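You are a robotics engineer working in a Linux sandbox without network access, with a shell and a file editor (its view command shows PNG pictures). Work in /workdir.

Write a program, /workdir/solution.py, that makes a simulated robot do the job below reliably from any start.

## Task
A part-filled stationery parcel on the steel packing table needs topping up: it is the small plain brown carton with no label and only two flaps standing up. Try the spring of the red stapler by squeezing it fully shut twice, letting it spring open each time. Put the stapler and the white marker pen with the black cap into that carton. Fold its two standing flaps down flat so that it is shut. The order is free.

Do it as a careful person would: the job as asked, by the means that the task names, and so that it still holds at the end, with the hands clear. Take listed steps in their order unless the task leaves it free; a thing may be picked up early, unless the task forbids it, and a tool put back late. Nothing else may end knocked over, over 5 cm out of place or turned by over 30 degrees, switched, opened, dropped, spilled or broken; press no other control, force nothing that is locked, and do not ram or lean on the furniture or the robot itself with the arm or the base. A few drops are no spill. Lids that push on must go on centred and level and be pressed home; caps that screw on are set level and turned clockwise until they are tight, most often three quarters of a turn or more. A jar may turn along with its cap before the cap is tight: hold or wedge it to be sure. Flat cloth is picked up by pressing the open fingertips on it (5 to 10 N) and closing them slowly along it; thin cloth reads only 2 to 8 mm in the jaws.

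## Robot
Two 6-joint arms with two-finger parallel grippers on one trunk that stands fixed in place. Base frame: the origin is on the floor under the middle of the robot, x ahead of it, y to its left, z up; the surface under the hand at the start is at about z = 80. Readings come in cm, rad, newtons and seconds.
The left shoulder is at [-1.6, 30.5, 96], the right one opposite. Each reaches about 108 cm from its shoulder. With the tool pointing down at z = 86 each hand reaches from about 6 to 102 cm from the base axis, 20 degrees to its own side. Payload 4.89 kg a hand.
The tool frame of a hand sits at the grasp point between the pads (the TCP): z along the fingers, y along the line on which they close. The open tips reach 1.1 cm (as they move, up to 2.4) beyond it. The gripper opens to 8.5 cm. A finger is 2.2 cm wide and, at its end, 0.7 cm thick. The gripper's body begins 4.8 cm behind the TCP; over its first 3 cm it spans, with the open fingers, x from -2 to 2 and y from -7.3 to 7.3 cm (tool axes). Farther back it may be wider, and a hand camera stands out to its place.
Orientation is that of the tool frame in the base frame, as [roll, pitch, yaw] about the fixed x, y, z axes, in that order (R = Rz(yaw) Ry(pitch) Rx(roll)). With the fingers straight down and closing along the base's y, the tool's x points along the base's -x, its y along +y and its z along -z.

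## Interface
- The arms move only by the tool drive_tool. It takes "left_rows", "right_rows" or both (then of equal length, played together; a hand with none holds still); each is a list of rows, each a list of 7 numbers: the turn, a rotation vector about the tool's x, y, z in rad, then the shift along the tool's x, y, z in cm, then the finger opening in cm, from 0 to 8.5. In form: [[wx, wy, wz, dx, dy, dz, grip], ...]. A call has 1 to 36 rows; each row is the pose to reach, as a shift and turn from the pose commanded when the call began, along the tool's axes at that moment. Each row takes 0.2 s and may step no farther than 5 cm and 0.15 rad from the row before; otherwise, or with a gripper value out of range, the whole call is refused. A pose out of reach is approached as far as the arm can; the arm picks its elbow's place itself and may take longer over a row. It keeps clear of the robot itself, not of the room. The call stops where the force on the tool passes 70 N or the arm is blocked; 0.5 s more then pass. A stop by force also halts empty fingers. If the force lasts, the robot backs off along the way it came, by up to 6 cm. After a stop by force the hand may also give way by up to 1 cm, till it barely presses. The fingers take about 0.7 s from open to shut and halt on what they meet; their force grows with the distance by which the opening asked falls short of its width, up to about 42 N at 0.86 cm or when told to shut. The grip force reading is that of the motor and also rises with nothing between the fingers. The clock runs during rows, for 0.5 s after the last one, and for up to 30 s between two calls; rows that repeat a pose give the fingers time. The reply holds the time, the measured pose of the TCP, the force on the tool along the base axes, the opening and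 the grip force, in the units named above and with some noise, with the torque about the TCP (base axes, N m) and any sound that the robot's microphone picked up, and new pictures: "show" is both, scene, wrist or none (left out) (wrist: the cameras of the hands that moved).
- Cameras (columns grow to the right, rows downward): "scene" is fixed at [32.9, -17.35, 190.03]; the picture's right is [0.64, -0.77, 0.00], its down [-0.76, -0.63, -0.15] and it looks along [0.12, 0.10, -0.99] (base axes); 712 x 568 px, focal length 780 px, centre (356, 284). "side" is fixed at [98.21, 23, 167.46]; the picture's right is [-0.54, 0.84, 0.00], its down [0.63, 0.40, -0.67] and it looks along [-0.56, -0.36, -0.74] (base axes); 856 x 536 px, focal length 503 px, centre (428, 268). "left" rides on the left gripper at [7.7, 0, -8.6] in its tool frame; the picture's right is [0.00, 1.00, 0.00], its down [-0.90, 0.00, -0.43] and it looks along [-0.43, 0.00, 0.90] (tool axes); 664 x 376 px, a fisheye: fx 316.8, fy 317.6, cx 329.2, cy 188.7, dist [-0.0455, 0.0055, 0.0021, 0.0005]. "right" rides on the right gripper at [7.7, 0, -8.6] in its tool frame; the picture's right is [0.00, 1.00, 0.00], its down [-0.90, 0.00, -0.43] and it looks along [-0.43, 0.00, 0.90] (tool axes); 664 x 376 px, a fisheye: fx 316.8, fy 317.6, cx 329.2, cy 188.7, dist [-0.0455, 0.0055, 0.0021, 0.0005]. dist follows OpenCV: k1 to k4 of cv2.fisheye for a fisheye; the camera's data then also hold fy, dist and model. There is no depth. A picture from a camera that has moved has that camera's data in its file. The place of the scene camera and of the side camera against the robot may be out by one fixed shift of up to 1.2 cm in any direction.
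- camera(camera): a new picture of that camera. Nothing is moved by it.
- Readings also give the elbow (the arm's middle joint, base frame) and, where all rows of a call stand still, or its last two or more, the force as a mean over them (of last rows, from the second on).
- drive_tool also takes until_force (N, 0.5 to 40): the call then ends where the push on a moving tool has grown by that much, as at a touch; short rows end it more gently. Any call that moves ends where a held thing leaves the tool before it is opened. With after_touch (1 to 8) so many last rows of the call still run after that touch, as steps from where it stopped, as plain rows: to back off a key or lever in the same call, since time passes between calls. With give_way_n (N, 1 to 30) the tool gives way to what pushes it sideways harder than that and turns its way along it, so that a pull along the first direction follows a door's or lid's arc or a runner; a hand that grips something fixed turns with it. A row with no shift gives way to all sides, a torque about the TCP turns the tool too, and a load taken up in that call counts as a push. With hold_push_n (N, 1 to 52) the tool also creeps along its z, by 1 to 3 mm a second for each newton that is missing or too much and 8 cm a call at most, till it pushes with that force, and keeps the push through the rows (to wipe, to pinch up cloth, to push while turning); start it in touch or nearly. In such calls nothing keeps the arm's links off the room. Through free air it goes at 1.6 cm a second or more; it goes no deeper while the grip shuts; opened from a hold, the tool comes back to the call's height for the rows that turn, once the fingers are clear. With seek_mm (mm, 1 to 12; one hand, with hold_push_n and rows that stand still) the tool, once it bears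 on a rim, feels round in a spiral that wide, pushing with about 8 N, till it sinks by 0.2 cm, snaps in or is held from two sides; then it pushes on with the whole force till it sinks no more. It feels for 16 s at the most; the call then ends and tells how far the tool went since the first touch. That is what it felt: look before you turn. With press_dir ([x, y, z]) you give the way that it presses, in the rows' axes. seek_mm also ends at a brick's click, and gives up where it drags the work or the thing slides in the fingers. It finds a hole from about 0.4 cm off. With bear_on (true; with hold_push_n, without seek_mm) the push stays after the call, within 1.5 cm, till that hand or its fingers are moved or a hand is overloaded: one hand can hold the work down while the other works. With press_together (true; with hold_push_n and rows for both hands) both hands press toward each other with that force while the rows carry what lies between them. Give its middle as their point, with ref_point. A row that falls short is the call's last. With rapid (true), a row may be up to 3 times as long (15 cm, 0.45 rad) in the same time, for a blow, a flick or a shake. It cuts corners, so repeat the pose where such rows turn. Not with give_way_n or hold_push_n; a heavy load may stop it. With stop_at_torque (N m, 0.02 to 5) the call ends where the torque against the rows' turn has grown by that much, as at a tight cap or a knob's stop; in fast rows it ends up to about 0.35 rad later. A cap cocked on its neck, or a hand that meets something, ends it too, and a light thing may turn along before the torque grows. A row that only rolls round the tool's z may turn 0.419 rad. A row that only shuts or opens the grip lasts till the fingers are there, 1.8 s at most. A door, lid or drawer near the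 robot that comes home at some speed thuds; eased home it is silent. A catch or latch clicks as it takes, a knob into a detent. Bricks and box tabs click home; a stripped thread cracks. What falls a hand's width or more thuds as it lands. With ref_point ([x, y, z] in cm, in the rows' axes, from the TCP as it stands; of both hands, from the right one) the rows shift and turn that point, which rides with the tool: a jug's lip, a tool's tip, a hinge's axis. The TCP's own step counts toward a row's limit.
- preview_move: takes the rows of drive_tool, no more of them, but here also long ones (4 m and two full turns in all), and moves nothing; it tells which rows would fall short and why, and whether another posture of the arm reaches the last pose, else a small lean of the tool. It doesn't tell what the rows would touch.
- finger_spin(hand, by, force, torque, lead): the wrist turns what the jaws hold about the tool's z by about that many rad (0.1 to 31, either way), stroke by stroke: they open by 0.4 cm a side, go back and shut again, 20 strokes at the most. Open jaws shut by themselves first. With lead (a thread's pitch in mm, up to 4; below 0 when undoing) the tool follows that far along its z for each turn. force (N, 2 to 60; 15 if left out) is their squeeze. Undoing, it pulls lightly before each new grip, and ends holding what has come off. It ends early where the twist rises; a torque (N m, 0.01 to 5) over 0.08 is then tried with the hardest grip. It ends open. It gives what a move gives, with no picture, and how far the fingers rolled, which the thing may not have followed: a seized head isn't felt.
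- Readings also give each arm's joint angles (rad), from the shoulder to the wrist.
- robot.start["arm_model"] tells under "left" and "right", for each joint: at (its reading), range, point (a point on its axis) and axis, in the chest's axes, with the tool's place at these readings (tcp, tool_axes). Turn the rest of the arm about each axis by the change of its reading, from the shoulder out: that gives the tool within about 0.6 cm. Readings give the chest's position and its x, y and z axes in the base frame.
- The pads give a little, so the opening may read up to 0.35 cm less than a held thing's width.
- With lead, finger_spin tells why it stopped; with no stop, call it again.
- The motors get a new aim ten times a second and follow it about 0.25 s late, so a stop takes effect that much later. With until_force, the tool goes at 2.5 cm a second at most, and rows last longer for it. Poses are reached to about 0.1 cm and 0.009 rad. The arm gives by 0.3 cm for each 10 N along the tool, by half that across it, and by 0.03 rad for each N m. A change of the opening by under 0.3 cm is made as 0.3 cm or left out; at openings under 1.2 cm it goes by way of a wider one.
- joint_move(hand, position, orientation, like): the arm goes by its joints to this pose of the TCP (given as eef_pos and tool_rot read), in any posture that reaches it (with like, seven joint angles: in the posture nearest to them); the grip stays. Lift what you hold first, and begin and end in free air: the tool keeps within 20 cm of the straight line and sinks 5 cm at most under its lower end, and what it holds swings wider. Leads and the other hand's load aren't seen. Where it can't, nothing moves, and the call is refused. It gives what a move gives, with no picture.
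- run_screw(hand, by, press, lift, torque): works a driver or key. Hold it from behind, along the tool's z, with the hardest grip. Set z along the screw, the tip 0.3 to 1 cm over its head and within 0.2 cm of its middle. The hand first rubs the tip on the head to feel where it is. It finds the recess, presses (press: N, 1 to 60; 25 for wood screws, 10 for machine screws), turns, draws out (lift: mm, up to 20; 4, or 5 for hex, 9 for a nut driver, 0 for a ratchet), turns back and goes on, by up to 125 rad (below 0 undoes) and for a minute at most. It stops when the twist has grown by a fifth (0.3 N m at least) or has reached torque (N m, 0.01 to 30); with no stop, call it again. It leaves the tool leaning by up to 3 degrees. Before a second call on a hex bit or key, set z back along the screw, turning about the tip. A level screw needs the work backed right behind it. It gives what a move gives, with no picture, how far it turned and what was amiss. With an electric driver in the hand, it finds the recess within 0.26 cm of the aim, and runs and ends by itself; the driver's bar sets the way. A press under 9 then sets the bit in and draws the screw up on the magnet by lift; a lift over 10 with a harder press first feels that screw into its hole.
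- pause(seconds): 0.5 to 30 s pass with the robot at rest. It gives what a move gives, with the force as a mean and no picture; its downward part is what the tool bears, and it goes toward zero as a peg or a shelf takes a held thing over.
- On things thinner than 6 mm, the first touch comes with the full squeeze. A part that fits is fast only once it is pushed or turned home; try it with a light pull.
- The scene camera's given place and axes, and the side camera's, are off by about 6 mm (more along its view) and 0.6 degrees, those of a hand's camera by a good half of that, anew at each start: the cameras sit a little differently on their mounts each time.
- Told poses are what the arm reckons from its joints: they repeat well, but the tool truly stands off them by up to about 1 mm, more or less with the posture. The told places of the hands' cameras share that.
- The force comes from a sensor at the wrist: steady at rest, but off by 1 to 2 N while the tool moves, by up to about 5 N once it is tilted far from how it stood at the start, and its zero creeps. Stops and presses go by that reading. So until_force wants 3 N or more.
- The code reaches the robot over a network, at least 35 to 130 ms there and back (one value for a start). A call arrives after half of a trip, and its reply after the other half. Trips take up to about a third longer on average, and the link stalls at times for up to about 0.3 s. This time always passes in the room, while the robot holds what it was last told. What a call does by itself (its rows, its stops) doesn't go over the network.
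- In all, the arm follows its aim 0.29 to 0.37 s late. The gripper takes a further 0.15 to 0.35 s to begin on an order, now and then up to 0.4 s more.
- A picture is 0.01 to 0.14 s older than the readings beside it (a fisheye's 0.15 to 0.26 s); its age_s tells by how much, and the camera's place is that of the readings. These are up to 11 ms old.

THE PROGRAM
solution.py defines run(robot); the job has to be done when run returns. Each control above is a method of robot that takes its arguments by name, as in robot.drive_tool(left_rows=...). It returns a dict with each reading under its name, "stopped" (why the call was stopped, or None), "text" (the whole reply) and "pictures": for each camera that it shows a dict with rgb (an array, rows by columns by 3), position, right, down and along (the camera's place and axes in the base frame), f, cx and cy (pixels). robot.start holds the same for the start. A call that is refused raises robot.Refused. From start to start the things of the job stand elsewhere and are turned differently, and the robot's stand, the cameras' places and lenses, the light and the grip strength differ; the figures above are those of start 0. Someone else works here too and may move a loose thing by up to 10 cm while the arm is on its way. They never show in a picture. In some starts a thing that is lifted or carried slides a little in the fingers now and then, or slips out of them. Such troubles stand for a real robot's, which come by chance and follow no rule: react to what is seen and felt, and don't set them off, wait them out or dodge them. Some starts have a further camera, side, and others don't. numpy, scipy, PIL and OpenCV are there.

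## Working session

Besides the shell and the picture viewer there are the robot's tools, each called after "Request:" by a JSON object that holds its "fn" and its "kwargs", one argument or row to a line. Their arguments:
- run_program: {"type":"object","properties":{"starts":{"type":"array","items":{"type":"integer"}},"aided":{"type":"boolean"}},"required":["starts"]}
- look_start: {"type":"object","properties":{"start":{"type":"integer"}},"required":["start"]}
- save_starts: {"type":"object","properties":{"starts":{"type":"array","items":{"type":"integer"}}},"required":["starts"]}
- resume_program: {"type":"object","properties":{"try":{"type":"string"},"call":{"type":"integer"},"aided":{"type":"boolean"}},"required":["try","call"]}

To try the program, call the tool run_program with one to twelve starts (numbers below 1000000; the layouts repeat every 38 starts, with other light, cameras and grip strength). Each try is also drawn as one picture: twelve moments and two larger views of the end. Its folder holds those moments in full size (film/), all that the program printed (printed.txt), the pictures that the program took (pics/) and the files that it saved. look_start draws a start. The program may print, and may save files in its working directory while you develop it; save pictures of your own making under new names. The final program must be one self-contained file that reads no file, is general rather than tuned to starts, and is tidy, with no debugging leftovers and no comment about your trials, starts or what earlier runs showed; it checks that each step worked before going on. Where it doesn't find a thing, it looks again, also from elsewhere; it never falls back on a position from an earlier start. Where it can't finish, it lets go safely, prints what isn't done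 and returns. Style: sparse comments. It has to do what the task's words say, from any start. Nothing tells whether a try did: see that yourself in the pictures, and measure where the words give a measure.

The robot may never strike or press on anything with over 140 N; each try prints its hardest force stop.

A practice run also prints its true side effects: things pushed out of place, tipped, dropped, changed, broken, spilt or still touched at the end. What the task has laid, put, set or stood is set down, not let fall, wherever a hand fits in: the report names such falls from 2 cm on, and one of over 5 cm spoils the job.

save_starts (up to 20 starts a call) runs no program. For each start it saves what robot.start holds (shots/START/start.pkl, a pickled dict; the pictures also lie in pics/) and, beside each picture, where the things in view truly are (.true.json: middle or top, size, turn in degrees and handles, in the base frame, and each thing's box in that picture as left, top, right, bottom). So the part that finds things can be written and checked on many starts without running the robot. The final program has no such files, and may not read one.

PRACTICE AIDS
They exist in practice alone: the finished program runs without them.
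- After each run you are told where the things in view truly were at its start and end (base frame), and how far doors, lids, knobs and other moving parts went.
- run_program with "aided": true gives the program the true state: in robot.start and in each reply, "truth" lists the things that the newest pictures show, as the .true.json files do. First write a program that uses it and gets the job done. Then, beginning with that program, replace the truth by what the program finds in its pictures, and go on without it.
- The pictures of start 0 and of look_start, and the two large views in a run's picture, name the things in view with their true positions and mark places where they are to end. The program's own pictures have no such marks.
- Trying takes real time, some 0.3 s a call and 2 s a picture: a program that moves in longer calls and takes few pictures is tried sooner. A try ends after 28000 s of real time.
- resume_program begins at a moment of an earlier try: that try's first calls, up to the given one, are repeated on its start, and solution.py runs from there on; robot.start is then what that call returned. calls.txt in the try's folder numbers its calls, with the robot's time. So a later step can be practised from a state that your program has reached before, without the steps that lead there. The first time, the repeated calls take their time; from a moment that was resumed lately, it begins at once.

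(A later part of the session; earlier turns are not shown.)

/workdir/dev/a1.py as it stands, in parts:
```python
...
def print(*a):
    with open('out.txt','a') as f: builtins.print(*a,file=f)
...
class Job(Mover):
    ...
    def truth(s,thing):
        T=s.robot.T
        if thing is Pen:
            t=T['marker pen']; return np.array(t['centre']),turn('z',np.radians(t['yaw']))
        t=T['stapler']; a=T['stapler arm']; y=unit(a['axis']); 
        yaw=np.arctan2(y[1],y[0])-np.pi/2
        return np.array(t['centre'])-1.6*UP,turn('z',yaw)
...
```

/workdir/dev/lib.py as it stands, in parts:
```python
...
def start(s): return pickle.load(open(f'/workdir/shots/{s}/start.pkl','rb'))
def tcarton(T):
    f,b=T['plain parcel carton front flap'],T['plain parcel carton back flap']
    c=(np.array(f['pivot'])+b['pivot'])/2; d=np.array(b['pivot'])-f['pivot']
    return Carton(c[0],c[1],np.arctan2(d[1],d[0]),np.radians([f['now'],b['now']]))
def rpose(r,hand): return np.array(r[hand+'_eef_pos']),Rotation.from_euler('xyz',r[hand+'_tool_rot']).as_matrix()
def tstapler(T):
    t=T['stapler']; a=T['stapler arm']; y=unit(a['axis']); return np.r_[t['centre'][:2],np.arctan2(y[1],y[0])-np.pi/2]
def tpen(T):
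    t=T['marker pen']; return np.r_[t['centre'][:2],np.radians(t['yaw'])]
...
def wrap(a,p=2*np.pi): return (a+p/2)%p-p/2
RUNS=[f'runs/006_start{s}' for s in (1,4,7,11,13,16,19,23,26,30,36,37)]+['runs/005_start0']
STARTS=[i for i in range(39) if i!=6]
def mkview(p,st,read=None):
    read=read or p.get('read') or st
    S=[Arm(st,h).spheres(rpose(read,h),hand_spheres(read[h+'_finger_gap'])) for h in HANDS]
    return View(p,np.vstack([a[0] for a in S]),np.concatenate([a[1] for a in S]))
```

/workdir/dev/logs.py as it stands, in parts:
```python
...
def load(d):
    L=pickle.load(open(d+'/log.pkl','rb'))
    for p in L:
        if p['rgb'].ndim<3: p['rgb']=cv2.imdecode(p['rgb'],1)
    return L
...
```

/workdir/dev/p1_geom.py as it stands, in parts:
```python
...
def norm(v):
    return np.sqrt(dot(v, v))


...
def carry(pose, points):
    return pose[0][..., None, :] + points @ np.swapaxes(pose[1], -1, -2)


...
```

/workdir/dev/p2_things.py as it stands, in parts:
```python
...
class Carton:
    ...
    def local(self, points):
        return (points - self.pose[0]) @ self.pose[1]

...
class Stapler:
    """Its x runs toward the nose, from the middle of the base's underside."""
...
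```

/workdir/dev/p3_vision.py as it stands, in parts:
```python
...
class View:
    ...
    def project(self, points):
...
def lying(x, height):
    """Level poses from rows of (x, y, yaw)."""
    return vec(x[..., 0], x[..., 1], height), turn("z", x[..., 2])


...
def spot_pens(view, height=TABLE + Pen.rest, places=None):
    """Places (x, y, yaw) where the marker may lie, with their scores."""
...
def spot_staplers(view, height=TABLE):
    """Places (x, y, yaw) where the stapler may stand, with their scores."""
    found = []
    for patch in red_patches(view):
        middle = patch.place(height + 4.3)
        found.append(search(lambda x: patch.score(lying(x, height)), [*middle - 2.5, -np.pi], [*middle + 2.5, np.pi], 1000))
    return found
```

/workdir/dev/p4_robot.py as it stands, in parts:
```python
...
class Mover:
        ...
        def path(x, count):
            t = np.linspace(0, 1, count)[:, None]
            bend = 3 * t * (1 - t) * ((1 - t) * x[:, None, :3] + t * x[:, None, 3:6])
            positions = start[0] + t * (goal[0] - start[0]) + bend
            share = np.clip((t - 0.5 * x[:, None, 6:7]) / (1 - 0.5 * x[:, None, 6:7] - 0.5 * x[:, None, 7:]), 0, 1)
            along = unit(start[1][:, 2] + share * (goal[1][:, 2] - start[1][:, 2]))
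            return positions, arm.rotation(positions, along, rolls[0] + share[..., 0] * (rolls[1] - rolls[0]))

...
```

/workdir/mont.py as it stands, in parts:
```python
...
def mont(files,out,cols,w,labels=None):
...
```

```bash
cd /workdir; cat dev/p4_robot.py; cat dev/a1.py
```

```text
# ---------------------------------------------------------------- moving

class Mover:
    """Moves the arms along paths that keep clear of what is known about the room."""

    def __init__(self, robot):
        self.robot, self.now = robot, robot.start
        self.arms = {hand: Arm(robot.start, hand) for hand in HANDS}
        self.grip = dict.fromkeys(HANDS, OPEN)
        self.held = dict.fromkeys(HANDS)
        self.places, self.carton, self.clutter = {}, None, None

    def pose(self, hand):
        return np.array(self.now[hand + "_eef_pos"]), Rotation.from_euler("xyz", self.now[hand + "_tool_rot"]).as_matrix()

    def gap(self, hand):
        return self.now[hand + "_finger_gap"]

    def tool(self, gap, held=None):
        """Spheres of a hand together with what it holds, in the tool frame."""
        if held is None:
            return hand_spheres(gap)
        thing, inside = held
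        return np.vstack([hand_spheres(gap), np.column_stack([carry(inside, thing.spheres[:, :3]), thing.spheres[:, 3]])])

    def distance(self, points, hand=None, skip=None):
        """Distance to the carton, to the things (but skip) and to the other arm, if a hand is named."""
        capsules = [(*carry(place, np.array(thing.capsule[:2])), thing.capsule[2])
                    for thing, place in self.places.items() if thing is not skip]
        if hand:
            other = other_hand(hand)
            position, rotation = self.pose(other)
            capsules += self.arms[other].links((position, rotation))[0]
            capsules.append((position - 5 * rotation[:, 2], position - 22 * rotation[:, 2], 9.0))
        distance = self.carton.distance(points) if self.carton else np.full(points.shape[:-1], 99.0)
        for a, b, radius in capsules:
            distance = np.minimum(distance, segment_distance(points, a, b) - radius)
        return distance

    def clearance(self, hand, pose, tool, skip=None, alone=False):
        """Least room left to known things or the arm's limits, and least room left to the clutter."""
        points, radii, spare = self.arms[hand].spheres(pose, tool)
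        known = (self.distance(points, None if alone else hand, skip) - radii).min(-1)
        return np.minimum(known, spare), (self.clutter.distance(points) - radii).min(-1)

    def follow(self, hand, positions, rotations, step=3.5, hold=0, **options):
        """Drive through the poses; True unless the robot stopped on the way."""
        here = self.pose(hand)
        positions = np.vstack([here[0], positions])
        rotations = Rotation.from_matrix(np.vstack([here[1][None], rotations]))
        turns = (rotations[:-1].inv() * rotations[1:]).magnitude()
        length = np.r_[0, np.cumsum(np.maximum(norm(np.diff(positions, axis=0)) / step, turns / 0.12) + 1e-6)]
        count = int(np.ceil(length[-1]))
        pace = np.r_[0.5, np.ones(count - 1), 0.5] if count > 2 else np.ones(count)
        marks = np.minimum(np.cumsum(np.r_[pace, np.zeros(hold)]) / pace.sum(), 1) * length[-1]
        positions = np.column_stack([np.interp(marks, length, p) for p in positions.T])
        rotations = Slerp(length, rotations)(marks).as_matrix()
        for part in np.array_split(np.arange(len(marks)), np.ceil(len(marks) / 36)):
            shifts, turns = compose(invert(self.pose(hand)), (positions[part], rotations[part]))
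            rows = np.column_stack([Rotation.from_matrix(turns).as_rotvec(), shifts, np.full(len(part), self.grip[hand])])
            self.now = self.robot.drive_tool(**{hand + "_rows": rows.tolist()}, **options)
            if self.now["stopped"] or norm(self.pose(hand)[0] - positions[part[-1]]) > 1.2:
                return False
        return True

    def straight(self, hand, position, rotation=None, **options):
        rotation = self.pose(hand)[1] if rotation is None else rotation
        return self.follow(hand, position[None], rotation[None], **options)

    def fingers(self, hand, gap):
        self.grip[hand] = float(np.clip(gap, 0, OPEN))
        self.now = self.robot.drive_tool(**{hand + "_rows": [[0, 0, 0, 0, 0, 0, self.grip[hand]]] * 6})

    def route(self, hand, goal):
        """A smooth path to the goal and the least room along it."""
        arm, start = self.arms[hand], self.pose(hand)
        tool = self.tool(max(self.gap(hand), 0 if self.held[hand] else self.grip[hand]), self.held[hand])
        rolls, apart = (arm.roll(start), arm.roll(goal)), norm(goal[0] - start[0])

        def path(x, count):
            t = np.linspace(0, 1, count)[:, None]
            bend = 3 * t * (1 - t) * ((1 - t) * x[:, None, :3] + t * x[:, None, 3:6])
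            positions = start[0] + t * (goal[0] - start[0]) + bend
            share = np.clip((t - 0.5 * x[:, None, 6:7]) / (1 - 0.5 * x[:, None, 6:7] - 0.5 * x[:, None, 7:]), 0, 1)
            along = unit(start[1][:, 2] + share * (goal[1][:, 2] - start[1][:, 2]))
            return positions, arm.rotation(positions, along, rolls[0] + share[..., 0] * (rolls[1] - rolls[0]))

        def room(x, count):
            poses = path(x, count)
            known, clutter = self.clearance(hand, poses, tool)
            floor = (carry(poses, tool[:, :3])[..., 2] - tool[:, 3]).min(-1) - TABLE
            return np.minimum(known, floor), clutter

        def score(x):
            known, clutter = room(x, 18)
            near = np.maximum(4 - known, 0) ** 2 + 30 * np.maximum(1 - known, 0) + 0.3 * np.maximum(4 - clutter, 0) ** 2
            return -near.mean(-1) - 0.01 * (norm(x[:, :3]) + norm(x[:, 3:6]))

        best = np.zeros((1, 8))
        if score(best)[0] < -0.05:
            span = 12 + 0.4 * apart
            best = search(score, [-span, -span, -0.3 * span] * 2 + [0, 0], [span] * 6 + [0.8, 0.8], 300, 3)[0][None]
        positions, rotations = path(best, 60)
        return positions[0], rotations[0], float(room(best, 60)[0][0, 3:-3].min())

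    def travel(self, hand, goal):
        positions, rotations, room = self.route(hand, goal)
        return room > 0 and self.follow(hand, positions[1:], rotations[1:], step=2.5 if self.held[hand] else 3.5, hold=1)

    def park(self, hand):
        arm = self.arms[hand]
        position = vec(arm.base[0] + 27, arm.base[1] + 2 * arm.side, TABLE + 46)
        if norm(self.pose(hand)[0] - position) > 2:
            self.travel(hand, (position, arm.rotation(position, -UP, np.array(0.0))))


def other_hand(hand):
    return HANDS[hand == "left"]

import pickle,time
np.set_printoptions(precision=2, suppress=True, linewidth=160)
import builtins
def print(*a):
    with open('out.txt','a') as f: builtins.print(*a,file=f)
class FakeClutter:
    def __init__(s,c): s.c=c
    def distance(s,P):
        L=s.c.local(P); d=[]
        for c,h in(((44,19,20),(19,19,22)),((-2,-47,15),(13,10,16))):
            q=np.abs(L-c)-h; d.append(norm(np.maximum(q,0))+np.minimum(q.max(-1),0))
        return np.minimum(*d)
class Rec:
    def __init__(s,robot): s.r=robot; s.start=robot.start; s.Refused=robot.Refused; s.T={}; s.log=[]; s.last=robot.start; s.tag=None; s.see(robot.start)
    def see(s,r):
        for t in (r.get('truth') or []):
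            o=s.T.get(t['name'])
            if o and 'centre' in o and 'centre' in t and t['name'] in('stapler','marker pen','plain parcel carton','brown tape roll') and np.linalg.norm(np.subtract(o['centre'],t['centre']))>0.35:
                print('    truth',t['name'],o['centre'],o['yaw'],'->',t['centre'],t['yaw'],t['tilt'])
            s.T[t['name']]=t
    def drive_tool(s,**k):
        r=s.last=s.r.drive_tool(**k)
        ex=[l for l in r['text'].splitlines() if not l.startswith(('t:','left_','right_','chest','left joints','right joints'))]
        if ex: print('    t=%.0f'%r['t'],[e[:110] for e in ex])
        return r
    def camera(s,camera):
        r=s.r.camera(camera=camera); s.see(r)
        p=dict(r['pictures'][camera]); p['rgb']=cv2.imencode('.png',p['rgb'])[1]; p['truth']=dict(s.T); p['fresh']=[t['name'] for t in r.get('truth') or []]; p['tag']=s.tag; p['cam']=camera
        p['read']={k:v for k,v in s.last.items() if k not in('pictures','truth','text','arm_model')}
        s.log.append(p); return r
class Job(Mover):
    def snap(s,cam,tag):
        s.robot.tag=tag; s.robot.camera(camera=cam)
    def truth(s,thing):
        T=s.robot.T
        if thing is Pen:
            t=T['marker pen']; return np.array(t['centre']),turn('z',np.radians(t['yaw']))
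        t=T['stapler']; a=T['stapler arm']; y=unit(a['axis']); 
        yaw=np.arctan2(y[1],y[0])-np.pi/2
        return np.array(t['centre'])-1.6*UP,turn('z',yaw)
    def tcarton(s):
        T=s.robot.T; f,b=T['plain parcel carton front flap'],T['plain parcel carton back flap']
        c=(np.array(f['pivot'])+b['pivot'])/2; d=np.array(b['pivot'])-f['pivot']
        s.carton=Carton(c[0],c[1],np.arctan2(d[1],d[0]),np.radians([f['now'],b['now']]))
    def berth(s,thing,x):
        yaw,along,across,lean=x.T
        R=turn('z',yaw)
        p=vec(*s.carton.roll,Carton.ROLL_TOP+thing.rest)+R[...,0]*along[...,None]+R[...,1]*(np.sign(across)*np.interp(np.abs(across),(0,1),thing.lane))[...,None]
        return compose(s.carton.pose,(p,R@turn('x',lean*thing.lean)))
    def fit_in(s,hand,thing,x,inside,gap):
        place=s.berth(thing,x); p,R=compose(place,invert(inside))
        rise=np.array([0,3,6,10,17.5])[:,None]*UP
        known,cl=s.clearance(hand,(p[:,None]+rise,np.broadcast_to(R[:,None],(len(p),len(rise),3,3))),s.tool(gap+thing.release),thing,alone=True)
        own=s.distance(carry(place,thing.spheres[:,:3])[:,None]+rise[:,None],None,thing)-thing.spheres[:,3]
        v=np.minimum(known.min(-1),own.min((1,2)))
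        if thing is Pen:
            off=np.abs(np.arcsin(np.abs(np.sin(x[:,0])))-0.62); v=v-8*np.maximum(off-0.1,0)
        return v
    def fit_at(s,hand,thing,grasp):
        p,R=compose(s.places[thing],grasp)
        rise=np.array([0,5,11])[:,None]*UP
        known,cl=s.clearance(hand,(p[:,None]+rise,np.broadcast_to(R[:,None],(len(p),len(rise),3,3))),s.tool(thing.opening),thing,alone=True)
        return known.min(-1),cl.min(-1)
    def plan(s,thing):
        out=[]
        for hand in HANDS:
            for flip in(0,1):
                def score(x):
                    g=thing.grasp(x[:,0],x[:,1],flip)
                    k,c=s.fit_at(hand,thing,g)
                    v=s.fit_in(hand,thing,x[:,2:],invert(g),np.mean(thing.widths))
                    return np.minimum(v,0.8*k)+0.1*np.minimum(k,3)+0.15*np.minimum(c,3)-0.5*np.abs(x[:,1])-0.75
                x,v=search(score,[thing.grips[0],-.3,-np.pi,-1.5,-1,-1],[thing.grips[1],.3,np.pi,1.5,1,1],900)
                out.append((v,hand,flip,x))
        print(thing.name,[(round(o[0],2),o[1]) for o in out])
        v,hand,flip,x=max(out,key=lambda o:o[0]); print('  ',x)
        return hand,thing.grasp(x[0],np.array(x[1]),flip)
    def travel(s,hand,goal):
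        t=time.process_time(); positions, rotations, room = s.route(hand, goal)
        print('  route',hand,goal[0],'room %.1f'%room,'cpu %.1f'%(time.process_time()-t))
        ok=room > 0 and s.follow(hand, positions[1:], rotations[1:], step=2.5 if s.held[hand] else 3.5, hold=1)
        if not ok: print('  TRAVEL FAILED',s.pose(hand)[0])
        return ok
    def pack(s,thing):
        for attempt in range(4):
            s.snap('scene','scene'); s.places[thing]=s.truth(thing); s.tcarton()
            if s.carton.holds(s.places[thing][0]): print('already inside'); return
            hand,g=s.plan(thing); s.park(other_hand(hand))
            s.grip[hand]=OPEN
            p,R=compose(s.places[thing],g)
            if not s.travel(hand,(p+11*UP,R)): continue
            s.snap(hand,'pre'); new=s.truth(thing)
            if norm(new[0]-s.places[thing][0])>1: print('MOVED 1'); continue
            s.grip[hand]=thing.opening
            s.straight(hand,p+4.5*UP,R,hold=2); s.snap(hand,'near'); new=s.truth(thing)
            if norm(new[0]-s.places[thing][0])>1: print('MOVED 2'); s.straight(hand,p+11*UP); continue
            s.straight(hand,p+0.1*UP,R,step=0.5,until_force=5)
            s.fingers(hand,0); print('gap',s.gap(hand),s.now[hand+'_gripper_force'])
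            s.held[hand]=(thing,invert(g)); del s.places[thing]
            def report(w):
                s.snap(hand,'held'); t=s.truth(thing); e=compose(invert(s.pose(hand)),t)[0]-invert(g)[0]
                print('  ',w,'gap',s.gap(hand),'in-hand shift',e,'tilt',s.robot.T['stapler' if thing is Stapler else 'marker pen']['tilt'])
                if s.gap(hand)<thing.widths[0] or s.now['stopped']:
                    print('LOST'); s.held[hand]=None; s.fingers(hand,OPEN); return False
                return True
            s.straight(hand,p+11*UP,step=1.5,hold=1)
            if not report('lifted'): s.straight(hand,p+12*UP); continue
            x,v=search(lambda x:s.fit_in(hand,thing,x,invert(g),s.gap(hand)),[-np.pi,-1.5,-1,-1],[np.pi,1.5,1,1],900)
            place=s.berth(thing,x); p,R=compose(place,g); print('berth',x,v,place[0])
            s.travel(hand,(p+17.5*UP,R))
            if not report('above'): s.park(hand); continue
            s.straight(hand,p+1.5*UP,R,step=1,until_force=6); print('  low',s.pose(hand)[0]-p,s.now[hand+'_contact_force'])
            s.straight(hand,p-1*UP,R,step=0.15,until_force=3); print('  touch',s.pose(hand)[0]-p,s.now[hand+'_contact_force'],s.gap(hand))
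            s.snap(hand,'down')
            s.fingers(hand,s.gap(hand)+thing.release); s.held[hand]=None
            s.straight(hand,p+17.5*UP,R,step=1.5); s.fingers(hand,OPEN); s.snap(hand,'after')
            s.places[thing]=s.truth(thing); print('placed',s.places[thing][0]-place[0])
            return hand
    def look_carton(s,tag):
        for hand in HANDS:
            arm=s.arms[hand]; c=s.carton.pose[0]; d=unit((c-arm.base)*[1,1,0]); far=norm((c-arm.base)*[1,1,0])
            if hand!=min(HANDS,key=lambda h:norm(c-s.arms[h].base)): continue
            s.park(other_hand(hand)); s.grip[hand]=OPEN
            for roll in(-1.57,1.57):
                p=c+44*UP-d*max(0,far-66)
                if s.travel(hand,(p,arm.rotation(p,-UP,np.array(roll)))): s.snap(hand,tag)
            return hand
    def fold(s):
        s.snap('scene','scene'); s.tcarton(); c=s.carton
        hand=min(HANDS,key=lambda h:norm(c.pose[0]-s.arms[h].base)); s.park(other_hand(hand))
        R=c.pose[1]@np.diag([-1.,1,-1]); s.grip[hand]=0
        for k,sg in((1,1),(0,-1)):
            a=np.r_[np.linspace(c.flaps[k]-0.3,np.radians(80),12)]
            tips=vec(sg*(9.6-7*np.sin(a)+0.2*np.cos(a)+1.1),0,19.9+7*np.cos(a)+0.2*np.sin(a)+2.4)
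            P=carry(c.pose,tips)
            s.travel(hand,(P[0]+7*UP,R)); s.snap(hand,'prefold')
            s.follow(hand,P,np.array([R]*len(P)),step=1.0,until_force=8)
            s.straight(hand,P[-1]-3*UP,R,step=0.15,until_force=3); print('fold touch',s.pose(hand)[0],s.now[hand+'_contact_force'])
            s.straight(hand,P[-1]+14*UP,R); s.snap(hand,'fold'); s.tcarton(); c=s.carton; print(np.degrees(c.flaps))
        s.look_carton('shut')
def run(robot):
    r=Rec(robot); j=Job(r); j.tcarton(); j.clutter=FakeClutter(j.carton)
    try:
        for t in(Pen,Stapler): j.places[t]=j.truth(t)
        j.look_carton('carton')
        j.pack(Pen); h=j.pack(Stapler)
        j.look_carton('filled')
        j.fold()
        for h in HANDS: j.park(h)
        j.snap('scene','end')
    finally:
        pickle.dump(r.log,open('log.pkl','wb'))
```

```bash
cd /workdir; cat dev/lib.py; cat dev/v3.py; cat dev/v4.py; cat dev/v5.py; cat dev/b1.py; cat dev/draw.py
```

```text
import sys,pickle
sys.path.insert(0,'/workdir'); sys.path.insert(0,'/workdir/dev')
import os
for _f in ('p1_geom','p2_things','p3_vision','p4_robot'):
    if os.path.exists(f'/workdir/dev/{_f}.py'): exec(compile(open(f'/workdir/dev/{_f}.py').read(),f'/workdir/dev/{_f}.py','exec'))
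np.set_printoptions(precision=2, suppress=True, linewidth=160)
from logs import load
from mont import mont
from tab import truth
def start(s): return pickle.load(open(f'/workdir/shots/{s}/start.pkl','rb'))
def tcarton(T):
    f,b=T['plain parcel carton front flap'],T['plain parcel carton back flap']
    c=(np.array(f['pivot'])+b['pivot'])/2; d=np.array(b['pivot'])-f['pivot']
    return Carton(c[0],c[1],np.arctan2(d[1],d[0]),np.radians([f['now'],b['now']]))
def rpose(r,hand): return np.array(r[hand+'_eef_pos']),Rotation.from_euler('xyz',r[hand+'_tool_rot']).as_matrix()
def tstapler(T):
    t=T['stapler']; a=T['stapler arm']; y=unit(a['axis']); return np.r_[t['centre'][:2],np.arctan2(y[1],y[0])-np.pi/2]
def tpen(T):
    t=T['marker pen']; return np.r_[t['centre'][:2],np.radians(t['yaw'])]
def tc(T):
    c=tcarton(T); return np.r_[c.pose[0][:2],c.yaw]
def wrap(a,p=2*np.pi): return (a+p/2)%p-p/2
RUNS=[f'runs/006_start{s}' for s in (1,4,7,11,13,16,19,23,26,30,36,37)]+['runs/005_start0']
STARTS=[i for i in range(39) if i!=6]
def mkview(p,st,read=None):
    read=read or p.get('read') or st
    S=[Arm(st,h).spheres(rpose(read,h),hand_spheres(read[h+'_finger_gap'])) for h in HANDS]
    return View(p,np.vstack([a[0] for a in S]),np.concatenate([a[1] for a in S]))
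import sys,time; sys.path.insert(0,'/workdir/dev')
from lib import *
cam=sys.argv[1]
for s in STARTS:
    st=start(s); T=truth(s); v=mkview(st['pictures'][cam],st); o=f'{s:2d} '
    for f,t,per in((spot_cartons,tc(T),np.pi),(spot_pens,tpen(T),2*np.pi),(spot_staplers,tstapler(T),np.pi)):
        t0=time.time(); F=f(v); dt=time.time()-t0
        good=[(val,x) for x,val in F if norm(x[:2]-t[:2])<4 and abs(wrap(x[2]-t[2],per))<0.3]; bad=[val for x,val in F if norm(x[:2]-t[:2])>=4 or abs(wrap(x[2]-t[2],per))>=0.3]
        o+=('%6.2f e%.1f %3.0f'%(good[0][0],norm(good[0][1][:2]-t[:2]),np.degrees(wrap(good[0][1][2]-t[2],per))) if good else '     -         ')+' x%5.2f %.0fs |'%(max(bad,default=0),dt)
    print(o)
import sys,time; sys.path.insert(0,'/workdir/dev')
from draw import *
ims=[];S=[int(a) for a in sys.argv[2:]]
for s in S:
    p=start(s)['pictures'][sys.argv[1]]; v=mkview(p,start(s)); im=p['rgb'][...,::-1].copy()
    for x,val in spot_cartons(v):
        if val>0.3: dcarton(im,v,x,val)
    for x,val in spot_pens(v): dline(im,v,x,val,80.9,(0,0,255))
    for x,val in spot_staplers(v): dline(im,v,x,val,84.5,(255,0,255))
    im[v.hidden]//=2; ims.append(im)
mont(ims,'v/a.png',3,640,[str(s) for s in S])
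import sys,time; sys.path.insert(0,'/workdir/dev')
from draw import *
tag=sys.argv[1]
for r in RUNS:
    s=int(r.split('start')[1]); st=start(s); L=[p for p in load(r) if p['tag']==tag]; o=f'{s:2d} '; X=[]; S=[]
    for p in L:
        v=mkview(p,st); t=tc(p['truth']); c=tcarton(p['truth']); g=t+RNG.uniform(-1,1,3)*[3,3,0.12]; t0=time.time()
        if tag=='shut': x,a,b=t,0,0
        else: x,a,b=fit_carton(v,g,6,np.pi/2)
        rr,rv=fit_roll(v,x[:2]); tr=p['truth']['brown tape roll']['centre'][:2]; S.append((v,x))
        X.append(np.r_[x[:2]-t[:2],np.degrees(x[2]-t[2]),rr-tr])
        o+='%.2f %.2f ring %.2f d %s|'%(a,b,rv,np.round(X[-1][:3],1))
    print(o,np.round(np.mean(X,0),1),np.round(np.degrees(fit_flaps(S,*((-.27,.7) if tag!='shut' else (-.27,1.65)))-c.flaps)),'%.1fs'%(time.time()-t0))
import sys; sys.path.insert(0,'/workdir/dev')
from lib import *
class R: pass
def mover(s):
    r=R(); r.start=start(s); m=Mover(r); T=truth(s); m.carton=tcarton(T); return m,T
def berth(s,thing,x):
    yaw,along,across,lean=x.T
    Rm=turn('z',yaw)
    p=vec(*s.carton.roll,Carton.ROLL_TOP+thing.rest)+Rm[...,0]*along[...,None]+Rm[...,1]*(np.sign(across)*np.interp(np.abs(across),(0,1),thing.lane))[...,None]
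    return compose(s.carton.pose,(p,Rm@turn('x',lean)))
class C0:
    def distance(s,P): return np.full(P.shape[:-1],99.)
def fit_in(s,hand,thing,x,inside,gap,lane=True):
    place=berth(s,thing,x); p,Rm=compose(place,invert(inside)); p=p+0.3*UP
    rise=np.array([0,3,6,10,16.5])[:,None]*UP
    known,cl=s.clearance(hand,(p[:,None]+rise,np.broadcast_to(Rm[:,None],(len(p),len(rise),3,3))),s.tool(gap+thing.release),thing,alone=True)
    own=s.distance(carry(place,thing.spheres[:,:3])[:,None]+rise[:,None],None,thing)-thing.spheres[:,3]
    v=np.minimum(known.min(-1),own.min((1,2)))
    if thing is Pen and lane:
        off=np.abs(np.arcsin(np.abs(np.sin(x[:,0])))-0.62); v=v-8*np.maximum(off-0.1,0)
    return v
if __name__=='__main__':
  for s in (16,36,7,25,12,34,3,0,37):
    m,T=mover(s); m.clutter=C0(); print(s,m.carton.pose[0][:2])
    for hand in HANDS:
        o=[]
        for lean,pitch in ((.26,.3),(.45,0.01),(.45,.3),(.45,.5)):
            def score(x): return fit_in(m,hand,Pen,x[:,2:],invert(Pen.grasp(x[:,0],x[:,1],0)),1.7)
            x,v=search(score,[-3.5,-pitch,-np.pi,-1.5,-1,-lean],[3.5,pitch,np.pi,1.5,1,lean],2500,6); o.append(v)
        def score(x): return fit_in(m,hand,Stapler,x[:,2:],invert(Stapler.grasp(x[:,0],x[:,1],0)),3.5)
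        x2,v2=search(score,[-2,-.3,-np.pi,-1.5,-1,0],[2,.3,np.pi,1.5,1,0],2500,6)
        print('  ',hand,np.array(o),x,'stapler %.2f'%v2,x2)
from lib import *
def pt(v,p): 
    q=v.project(np.asarray(p,float)); return tuple(np.clip(q,-9999,9999).astype(int).tolist())
def dcarton(im,v,x,val,body=True,col=(0,255,0)):
    x=np.r_[x,np.zeros(6-len(x))]
    P=carry(lying(x,TABLE+x[5]),carton_edges(x[None,3:5],body,12).reshape(-1,3))
    for p in P: cv2.circle(im,pt(v,p),1,col,-1)
    cv2.putText(im,'%.2f'%val,pt(v,vec(x[0],x[1],100)),0,0.8,(255,0,0),2)
def dline(im,v,x,val,h,col):
    a,b=carry(lying(x,h),np.array([[-6.75,0,0],[6.75,0,0]])); cv2.line(im,pt(v,a),pt(v,b),col,1); cv2.circle(im,pt(v,b),4,col,1); cv2.putText(im,'%.2f'%val,pt(v,b),0,0.6,col,2)
```

```bash
cd /workdir; time python3 dev/v3.py scene; cat dev/logs.py mont.py tab.py; ls runs/006_start1 runs/006_start1/film | head -40
```

```text
 0   1.66 e0.8   1 x 0.65 0s |  0.67 e1.0  -1 x 0.38 1s |  0.96 e1.0   1 x 0.00 0s |
 1   1.53 e2.2   2 x 0.34 0s |  0.73 e2.1  -0 x 0.42 1s |  0.96 e2.0  -0 x 0.00 0s |
 2   1.17 e0.6  -1 x 0.48 0s |  0.65 e0.4   1 x 0.37 1s |  0.91 e0.4   0 x 0.00 0s |
 3   1.65 e1.1  -0 x 0.16 0s |  0.71 e1.5  -2 x 0.43 1s |  0.95 e1.2   1 x 0.00 0s |
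 4   1.48 e0.9  -1 x 0.26 0s |  0.75 e1.5   1 x 0.41 1s |  0.97 e1.2   0 x 0.00 0s |
 5      -          x 1.34 0s |  0.64 e1.3  -2 x 0.39 1s |  0.88 e1.3  -0 x 0.00 0s |
 7   1.58 e0.6   2 x 0.57 0s |  0.67 e0.7   1 x 0.35 1s |  0.94 e1.0  -3 x 0.45 0s |
 8   1.50 e0.6  -3 x 0.64 0s |  0.68 e0.9   0 x 0.38 1s |  0.93 e0.7  -2 x 0.61 0s |
 9   1.31 e0.8  -1 x 0.51 0s |  0.72 e0.5  -2 x 0.43 1s |  0.96 e0.7  -0 x 0.37 0s |
10   1.57 e0.8  -1 x 0.43 0s |  0.70 e0.4  -1 x 0.49 1s |  0.89 e0.4  -0 x 0.00 0s |
11   1.60 e1.0  -1 x 0.60 0s |  0.69 e0.8   1 x 0.51 1s |  0.89 e0.8  -0 x 0.47 0s |
12   1.64 e1.1  -1 x 0.46 0s |  0.65 e0.9  -2 x 0.57 1s |  0.93 e0.4  -7 x 0.00 0s |
13   1.53 e2.5   1 x 0.53 0s |  0.68 e2.5  -2 x 0.41 1s |  0.95 e2.5   1 x 0.49 0s |
14   1.62 e1.7  -1 x 0.59 0s |  0.74 e1.4   1 x 0.45 1s |  0.94 e2.0   1 x 0.00 0s |
15   1.57 e1.4  -0 x 0.35 0s |  0.73 e1.8  -1 x 0.46 1s |  0.91 e1.8  -1 x 0.00 0s |
16   1.12 e1.6   1 x 0.54 0s |  0.68 e2.0  -2 x 0.58 1s |  0.96 e1.8   1 x 0.00 0s |
17   0.94 e1.3  -2 x 0.57 0s |  0.51 e1.4  -2 x 0.47 1s |  0.85 e1.3   1 x 0.00 0s |
18      -          x 1.23 0s |  0.76 e1.0   1 x 0.44 1s |  0.93 e1.0   0 x 0.00 0s |
19   1.70 e1.5   1 x 0.31 0s |     -          x 0.42 1s |  0.91 e1.8   0 x 0.00 0s |
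20   1.55 e2.0   0 x 0.60 0s |     -          x 0.38 1s |  0.92 e2.7  -0 x 0.00 0s |
21   1.48 e2.4  -2 x 0.54 0s |  0.68 e2.0   1 x 0.57 1s |  0.95 e2.0  -3 x 0.00 0s |
22   1.65 e0.9   1 x 0.20 0s |  0.74 e0.7   1 x 0.46 1s |  0.94 e0.6   0 x 0.00 0s |
23   1.67 e1.8  -2 x 0.57 0s |  0.68 e2.3  -3 x 0.42 1s |  0.94 e2.1  -0 x 0.00 0s |
24   1.55 e0.2   1 x 0.34 0s |  0.74 e0.1   1 x 0.51 1s |  0.94 e0.2  -1 x 0.00 0s |
25   1.39 e0.5  -1 x 0.26 0s |  0.69 e0.3   0 x 0.45 1s |  0.87 e0.4   0 x 0.00 0s |
26   1.44 e1.4  -1 x 0.41 0s |  0.65 e1.2   1 x 0.41 1s |  0.91 e1.2  -0 x 0.00 0s |
27      -          x 1.51 0s |     -          x 0.39 1s |  0.93 e1.2   3 x 0.00 0s |
28   1.24 e0.3  -2 x 0.58 0s |     -          x 0.40 1s |  0.86 e0.4   1 x 0.00 0s |
29   1.66 e0.7  -0 x 0.33 0s |  0.71 e0.7   1 x 0.51 1s |  0.95 e0.6   0 x 0.00 0s |
30   1.50 e1.3  -0 x 0.54 0s |  0.71 e1.3   0 x 0.41 1s |  0.92 e1.2   0 x 0.44 0s |
31   1.46 e1.4  -1 x 0.52 0s |  0.63 e1.4   1 x 0.36 1s |  0.93 e1.5  -7 x 0.00 0s |
32   1.41 e0.8   0 x 0.43 0s |  0.70 e1.1  -1 x 0.41 1s |  0.93 e1.1  -0 x 0.00 0s |
33   1.61 e1.0   1 x 0.66 0s |  0.74 e0.8   1 x 0.43 1s |  0.90 e1.1  -4 x 0.00 0s |
34   1.58 e1.8  -0 x 0.55 0s |  0.64 e2.0   0 x 0.45 1s |  0.92 e1.7   6 x 0.00 0s |
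35   1.32 e1.7   3 x 0.55 0s |  0.58 e1.7  -3 x 0.44 1s |  0.95 e1.7   0 x 0.46 0s |
36   1.53 e1.1   2 x 0.70 0s |  0.70 e1.1   1 x 0.44 1s |  0.85 e0.9   1 x 0.00 0s |
37   1.50 e0.8   3 x 0.67 0s |  0.73 e0.3   0 x 0.40 1s |  0.89 e0.9   2 x 0.00 0s |
38   1.61 e1.5  -1 x 0.70 0s |     -          x 0.41 1s |  0.93 e0.9   0 x 0.00 0s |
import pickle,cv2,glob,sys
sys.path.insert(0,'/workdir')
from mont import mont
def load(d):
    L=pickle.load(open(d+'/log.pkl','rb'))
    for p in L:
        if p['rgb'].ndim<3: p['rgb']=cv2.imdecode(p['rgb'],1)
    return L
if __name__=='__main__':
    L=load(sys.argv[1]); tags=sys.argv[2:]
    L=[p for p in L if (p['tag'] in tags if tags else p['cam'] in('left','right'))]
    mont([p['rgb'][...,::-1].copy() for p in L],'v/a.png',4,480,[f"{i} {p['tag']} {p['cam']}" for i,p in enumerate(L)])
import cv2,sys,os,numpy as np
def mont(files,out,cols,w,labels=None):
    ims=[]
    for i,f in enumerate(files):
        im=cv2.imread(f) if isinstance(f,str) else f
        h=int(im.shape[0]*w/im.shape[1]); im=cv2.resize(im,(w,h),interpolation=cv2.INTER_AREA)
        cv2.putText(im,str(labels[i]) if labels else str(i),(5,20),0,0.6,(0,0,255),2)
        ims.append(im)
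    H=max(i.shape[0] for i in ims)
    ims=[np.pad(i,((0,H-i.shape[0]),(0,0),(0,0))) for i in ims]
    while len(ims)%cols: ims.append(np.zeros_like(ims[0]))
    cv2.imwrite(out,np.vstack([np.hstack(ims[i:i+cols]) for i in range(0,len(ims),cols)]))
if __name__=='__main__':
    S=[s for s in range(39) if os.path.exists(f'shots/{s}/start.pkl')]
    for k in range(0,len(S),12):
        mont([f'shots/{s}/pics/000_scene.png' for s in S[k:k+12]],f'v/scene{k//12}.png',4,480,S[k:k+12])
import pickle,json,glob,os
import numpy as np
def truth(s):
    T={}
    for f in glob.glob(f'shots/{s}/pics/*.true.json'):
        for t in json.load(open(f))['things']: T[t['name']]=t
    return T
if __name__=='__main__':
  names=set()
  for s in sorted(int(x) for x in os.listdir('shots')):
    if not os.path.exists(f'shots/{s}/start.pkl'): continue
    d=pickle.load(open(f'shots/{s}/start.pkl','rb'))
    T=truth(s); names|=set(T)
    c=T['plain parcel carton']; cc=np.array((c.get('centre') or c.get('top'))[:2])
    st=T['stapler'];p=T['marker pen']
    r=lambda v:np.round(v,1).tolist()
    print(s,len(d['pictures']),'C',r(cc),c['yaw'],'S',r(st['centre'][:2]),st['yaw'],r(st['centre'][:2]-cc),'P',r(p['centre'][:2]),p['yaw'],r(p['centre'][:2]-cc),'cam',r(d['pictures']['scene']['position']),int(d['pictures']['scene']['f']))
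  print(names)
runs/006_start1:
calls.txt
film
film.png
log.pkl
out.txt
pics
printed.txt
solution.py

runs/006_start1/film:
00_0s.png
01_15s.png
02_26s.png
03_41s.png
04_60s.png
05_66s.png
06_86s.png
07_101s.png
08_122s.png
09_134s.png
10_169s.png
11_170s.png
real	0m51.337s
user	0m49.379s
sys	0m1.124s
```

View /workdir/start0/pics/000_scene.png

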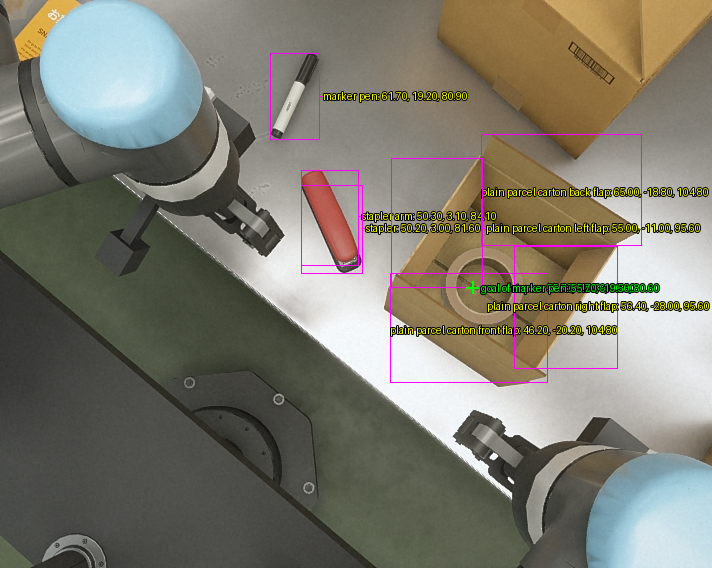

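```bash
cd /workdir; cat > /tmp/m.py <<'E'
import sys; sys.path.insert(0,'/workdir/dev')
from lib import *
ims=[start(s)['pictures'][c]['rgb'][...,::-1].copy() for s,c in ((0,'side'),(16,'side'),(26,'scene'),(16,'scene'))]
mont(ims,'v/a.png',2,700)
T=truth(0); c=tcarton(T)
seen={}
for s in STARTS:
    T=truth(s); c=tcarton(T)
    for n,t in T.items():
        if 'centre' in t or 'top' in t:
            seen.setdefault(n,[]).append(np.r_[c.local(np.array(t.get('centre') or t.get('top'))),(t.get('size') or [0,0,0])[:3]] if len(t.get('size') or [0,0,0])==3 else np.zeros(6))
for n,v in seen.items(): print(n,len(v),np.round(np.mean(v,0)),np.round(np.std(v,0)[:2]))
E
python3 /tmp/m.py
```

```text
stapler arm 38 [-4. 33.  4.  0.  0.  0.] [7. 9.]
stapler 38 [-4. 33.  2. 15.  4.  3.] [7. 9.]
plain parcel carton 38 [ 0.  0.  7. 13. 13. 14.] [0. 0.]
marker pen 38 [10. 32.  1. 14.  2.  2.] [7. 8.]
plain parcel carton front flap 38 [-9. -0. 25.  0.  0.  0.] [0. 0.]
plain parcel carton back flap 38 [ 9.  0. 25.  0.  0.  0.] [0. 0.]
plain parcel carton left flap 38 [-0.  9. 16.  0.  0.  0.] [0. 0.]
plain parcel carton right flap 38 [ 0. -9. 16.  0.  0.  0.] [0. 0.]
long parcel carton left flap 33 [ -5. -38.  25.   0.   0.   0.] [0. 0.]
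brown tape roll 17 [ 0.  0.  3. 11. 11.  5.] [0. 0.]
long parcel carton back flap 19 [  6. -47.  25.   0.   0.   0.] [0. 0.]
long parcel carton front flap 20 [-16. -47.  25.   0.   0.   0.] [0. 0.]
custard puff case front flap 3 [ 27. -35.  29.   0.   0.   0.] [0. 2.]
long parcel carton right flap 6 [ -5. -56.  25.   0.   0.   0.] [0. 0.]
rice cracker case front flap 7 [31.  8. 27.  0.  0.  0.] [3. 8.]
rice cracker case right flap 4 [42. -7. 34.  0.  0.  0.] [3. 6.]
rice cracker bag 1 [35. -2. 13. 25.  7. 24.] [0. 0.]
half packed parcel carton left flap 1 [35. 61. 25.  0.  0.  0.] [0. 0.]
```

View /workdir/v/a.png

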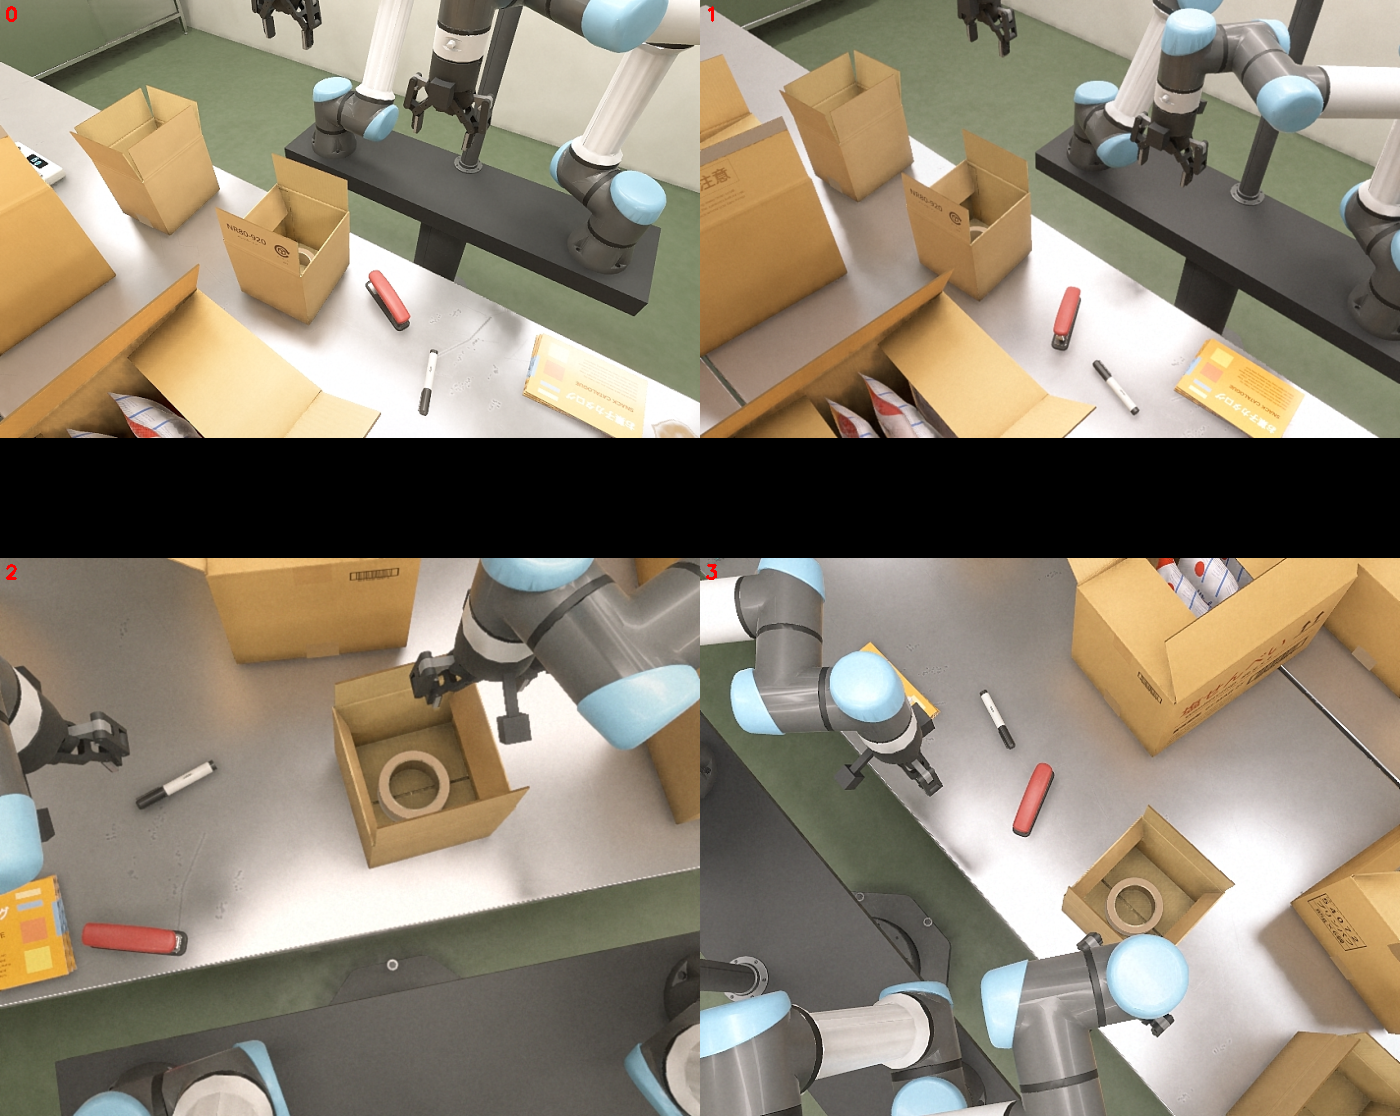

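```bash
cd /workdir; cat > dev/v8.py <<'E'
import sys,time; sys.path.insert(0,'/workdir/dev')
from lib import *
for r in RUNS:
    s=int(r.split('start')[1]); st=start(s); L=[p for p in load(r) if p['tag'] in('pre','near')]; o=f'{s:2d} '
    for p in L:
        v=mkview(p,st); T=p['truth']; pos,R=rpose(p['read'],p['cam'])
        pen=norm(tpen(T)[:2]-pos[:2])<norm(tstapler(T)[:2]-pos[:2])
        t=tpen(T) if pen else tstapler(T); t0=time.time()
        if pen:
            F=spot_pens(v,places=np.mgrid[-18:18:.5,-18:18:.5].reshape(2,-1).T+pos[:2]); 
        else: F=spot_staplers(v)
        F=sorted(F,key=lambda f:-f[1]); 
        if not F: o+='none |'; continue
        x,val=F[0]; e=(x[:2]-t[:2])@R[:2,:2]
        o+='%s%s %.2f/%.2f %4.1f %4.1f %3.0f|'%('P' if pen else 'S',p['tag'][0],val,F[1][1] if len(F)>1 else 0,*e,np.degrees(wrap(x[2]-t[2])))
    print(o)
E
python3 dev/v8.py
```

```text
 1 Pp 0.65/0.25  0.7 -0.3  -0|Pn 0.66/0.34  0.3 -0.2  -1|Sp 0.93/0.00  0.5 -0.3   1|Sn 0.93/0.00  0.4 -0.3   1|
 4 Pp 0.68/0.38  0.0 -0.5   1|Pn 0.71/0.36  0.1 -0.5   1|Sp 0.99/0.00  0.3  0.0  -0|Sn 0.97/0.00  0.3  0.1  -0|Sp 0.99/0.00  0.3  0.1  -0|Sn 0.96/0.00  0.3  0.1  -0|
 7 Pp 0.70/0.38 -0.3  0.3  -1|Pn 0.69/0.43 -0.4  0.2   0|Pp 0.70/0.39 -0.1  0.3  -1|Pn 0.69/0.46 -0.3  0.2   0|Sp 0.95/0.00 -0.1  0.2   0|Sn 0.91/0.00 -0.1  0.2   0|
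11 Pp 0.67/0.44  0.1 -0.1  -0|Pn 0.69/0.27  0.1 -0.2  -1|Sp 0.89/0.00  0.4 -0.4  -0|Sn 0.89/0.00  0.4 -0.4   0|
13 Pp 0.69/0.45 -0.3 -0.1  -0|Pn 0.71/0.40 -0.2 -0.0  -0|Sp 0.94/0.00 -0.2 -0.2   0|Sn 0.68/0.20 -0.5 -0.1   7|Sp 0.93/0.00 -0.2 -0.2   0|Sn 0.89/0.00 -0.2 -0.1  -0|
16 Pp 0.59/0.51 -0.5 -0.0  -1|Pn 0.45/0.40  2.0 -4.8 -140|Pp 0.71/0.41 -0.3  0.1  -0|Pn 0.71/0.31 -0.3  0.1   0|Sp 0.98/0.00 -0.3  0.1   0|Sn 0.97/0.00 -0.3  0.1   1|
19 Pp 0.71/0.53  0.5  0.2   0|Pn 0.73/0.45  0.5  0.1   0|Sp 0.85/0.00  0.2  0.3   0|Sn 0.89/0.00  0.0  0.4   0|
23 Pp 0.67/0.39 -0.2  0.0  -2|Pn 0.70/0.31 -0.2 -0.2   0|Sp 0.89/0.00  0.1  0.2  -0|Sn 0.86/0.00  0.0  0.2   0|
26 Pp 0.73/0.31  0.4 -0.3  -0|Pn 0.71/0.25  0.3 -0.2  -1|
30 Pp 0.65/0.31 -0.1 -0.2  -1|Pn 0.61/0.31 -0.3 -0.1   1|Sp 0.97/0.00  0.2 -0.3  -0|Sn 0.98/0.00  0.2 -0.3  -0|
36 Pp 0.68/0.35  0.0 -0.0   1|Pn 0.68/0.35 -0.0  0.1  -1|Sp 0.76/0.00  0.1  0.0 180|Sn 0.70/0.00 -0.2  0.1   1|
37 Pp 0.65/0.40  0.2  0.7   1|Pn 0.69/0.54  0.3  0.6   1|Sp 0.84/0.00  0.4  0.5   0|Sn 0.76/0.00  0.4  0.6   1|
 0 Pp 0.63/0.43 -0.1  0.4  -0|Pn 0.67/0.41 -0.2  0.4  -1|Sp 0.92/0.00  0.2 -0.0   0|Sn 0.81/0.00  0.2 -0.0  -0|
```

```bash
cd /workdir; cat > /tmp/m.py <<'E'
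import sys; sys.path.insert(0,'/workdir/dev')
from lib import *
ims=[]
for s in (36,37,0):
    r=f'runs/006_start{s}' if s else 'runs/005_start0'; st=start(s); L=[p for p in load(r) if p['tag'] in('pre','near')][-2:]
    for p in L:
        v=mkview(p,st); im=p['rgb'][...,::-1].copy()
        mask = cv2.morphologyEx((v.red > 0.22).astype(np.uint8), cv2.MORPH_OPEN, np.ones((3, 3)))
        cv2.drawContours(im,cv2.findContours(mask, cv2.RETR_EXTERNAL, cv2.CHAIN_APPROX_NONE)[0],-1,(0,255,0),1)
        for q in v.project(carry(lying(tstapler(p['truth']),80),Stapler.cover)): cv2.circle(im,tuple(q.astype(int).tolist()),1,(255,0,0),-1)
        ims.append(im)
mont(ims,'v/a.png',2,664)
E
python3 /tmp/m.py
```

```text
(no output)
```

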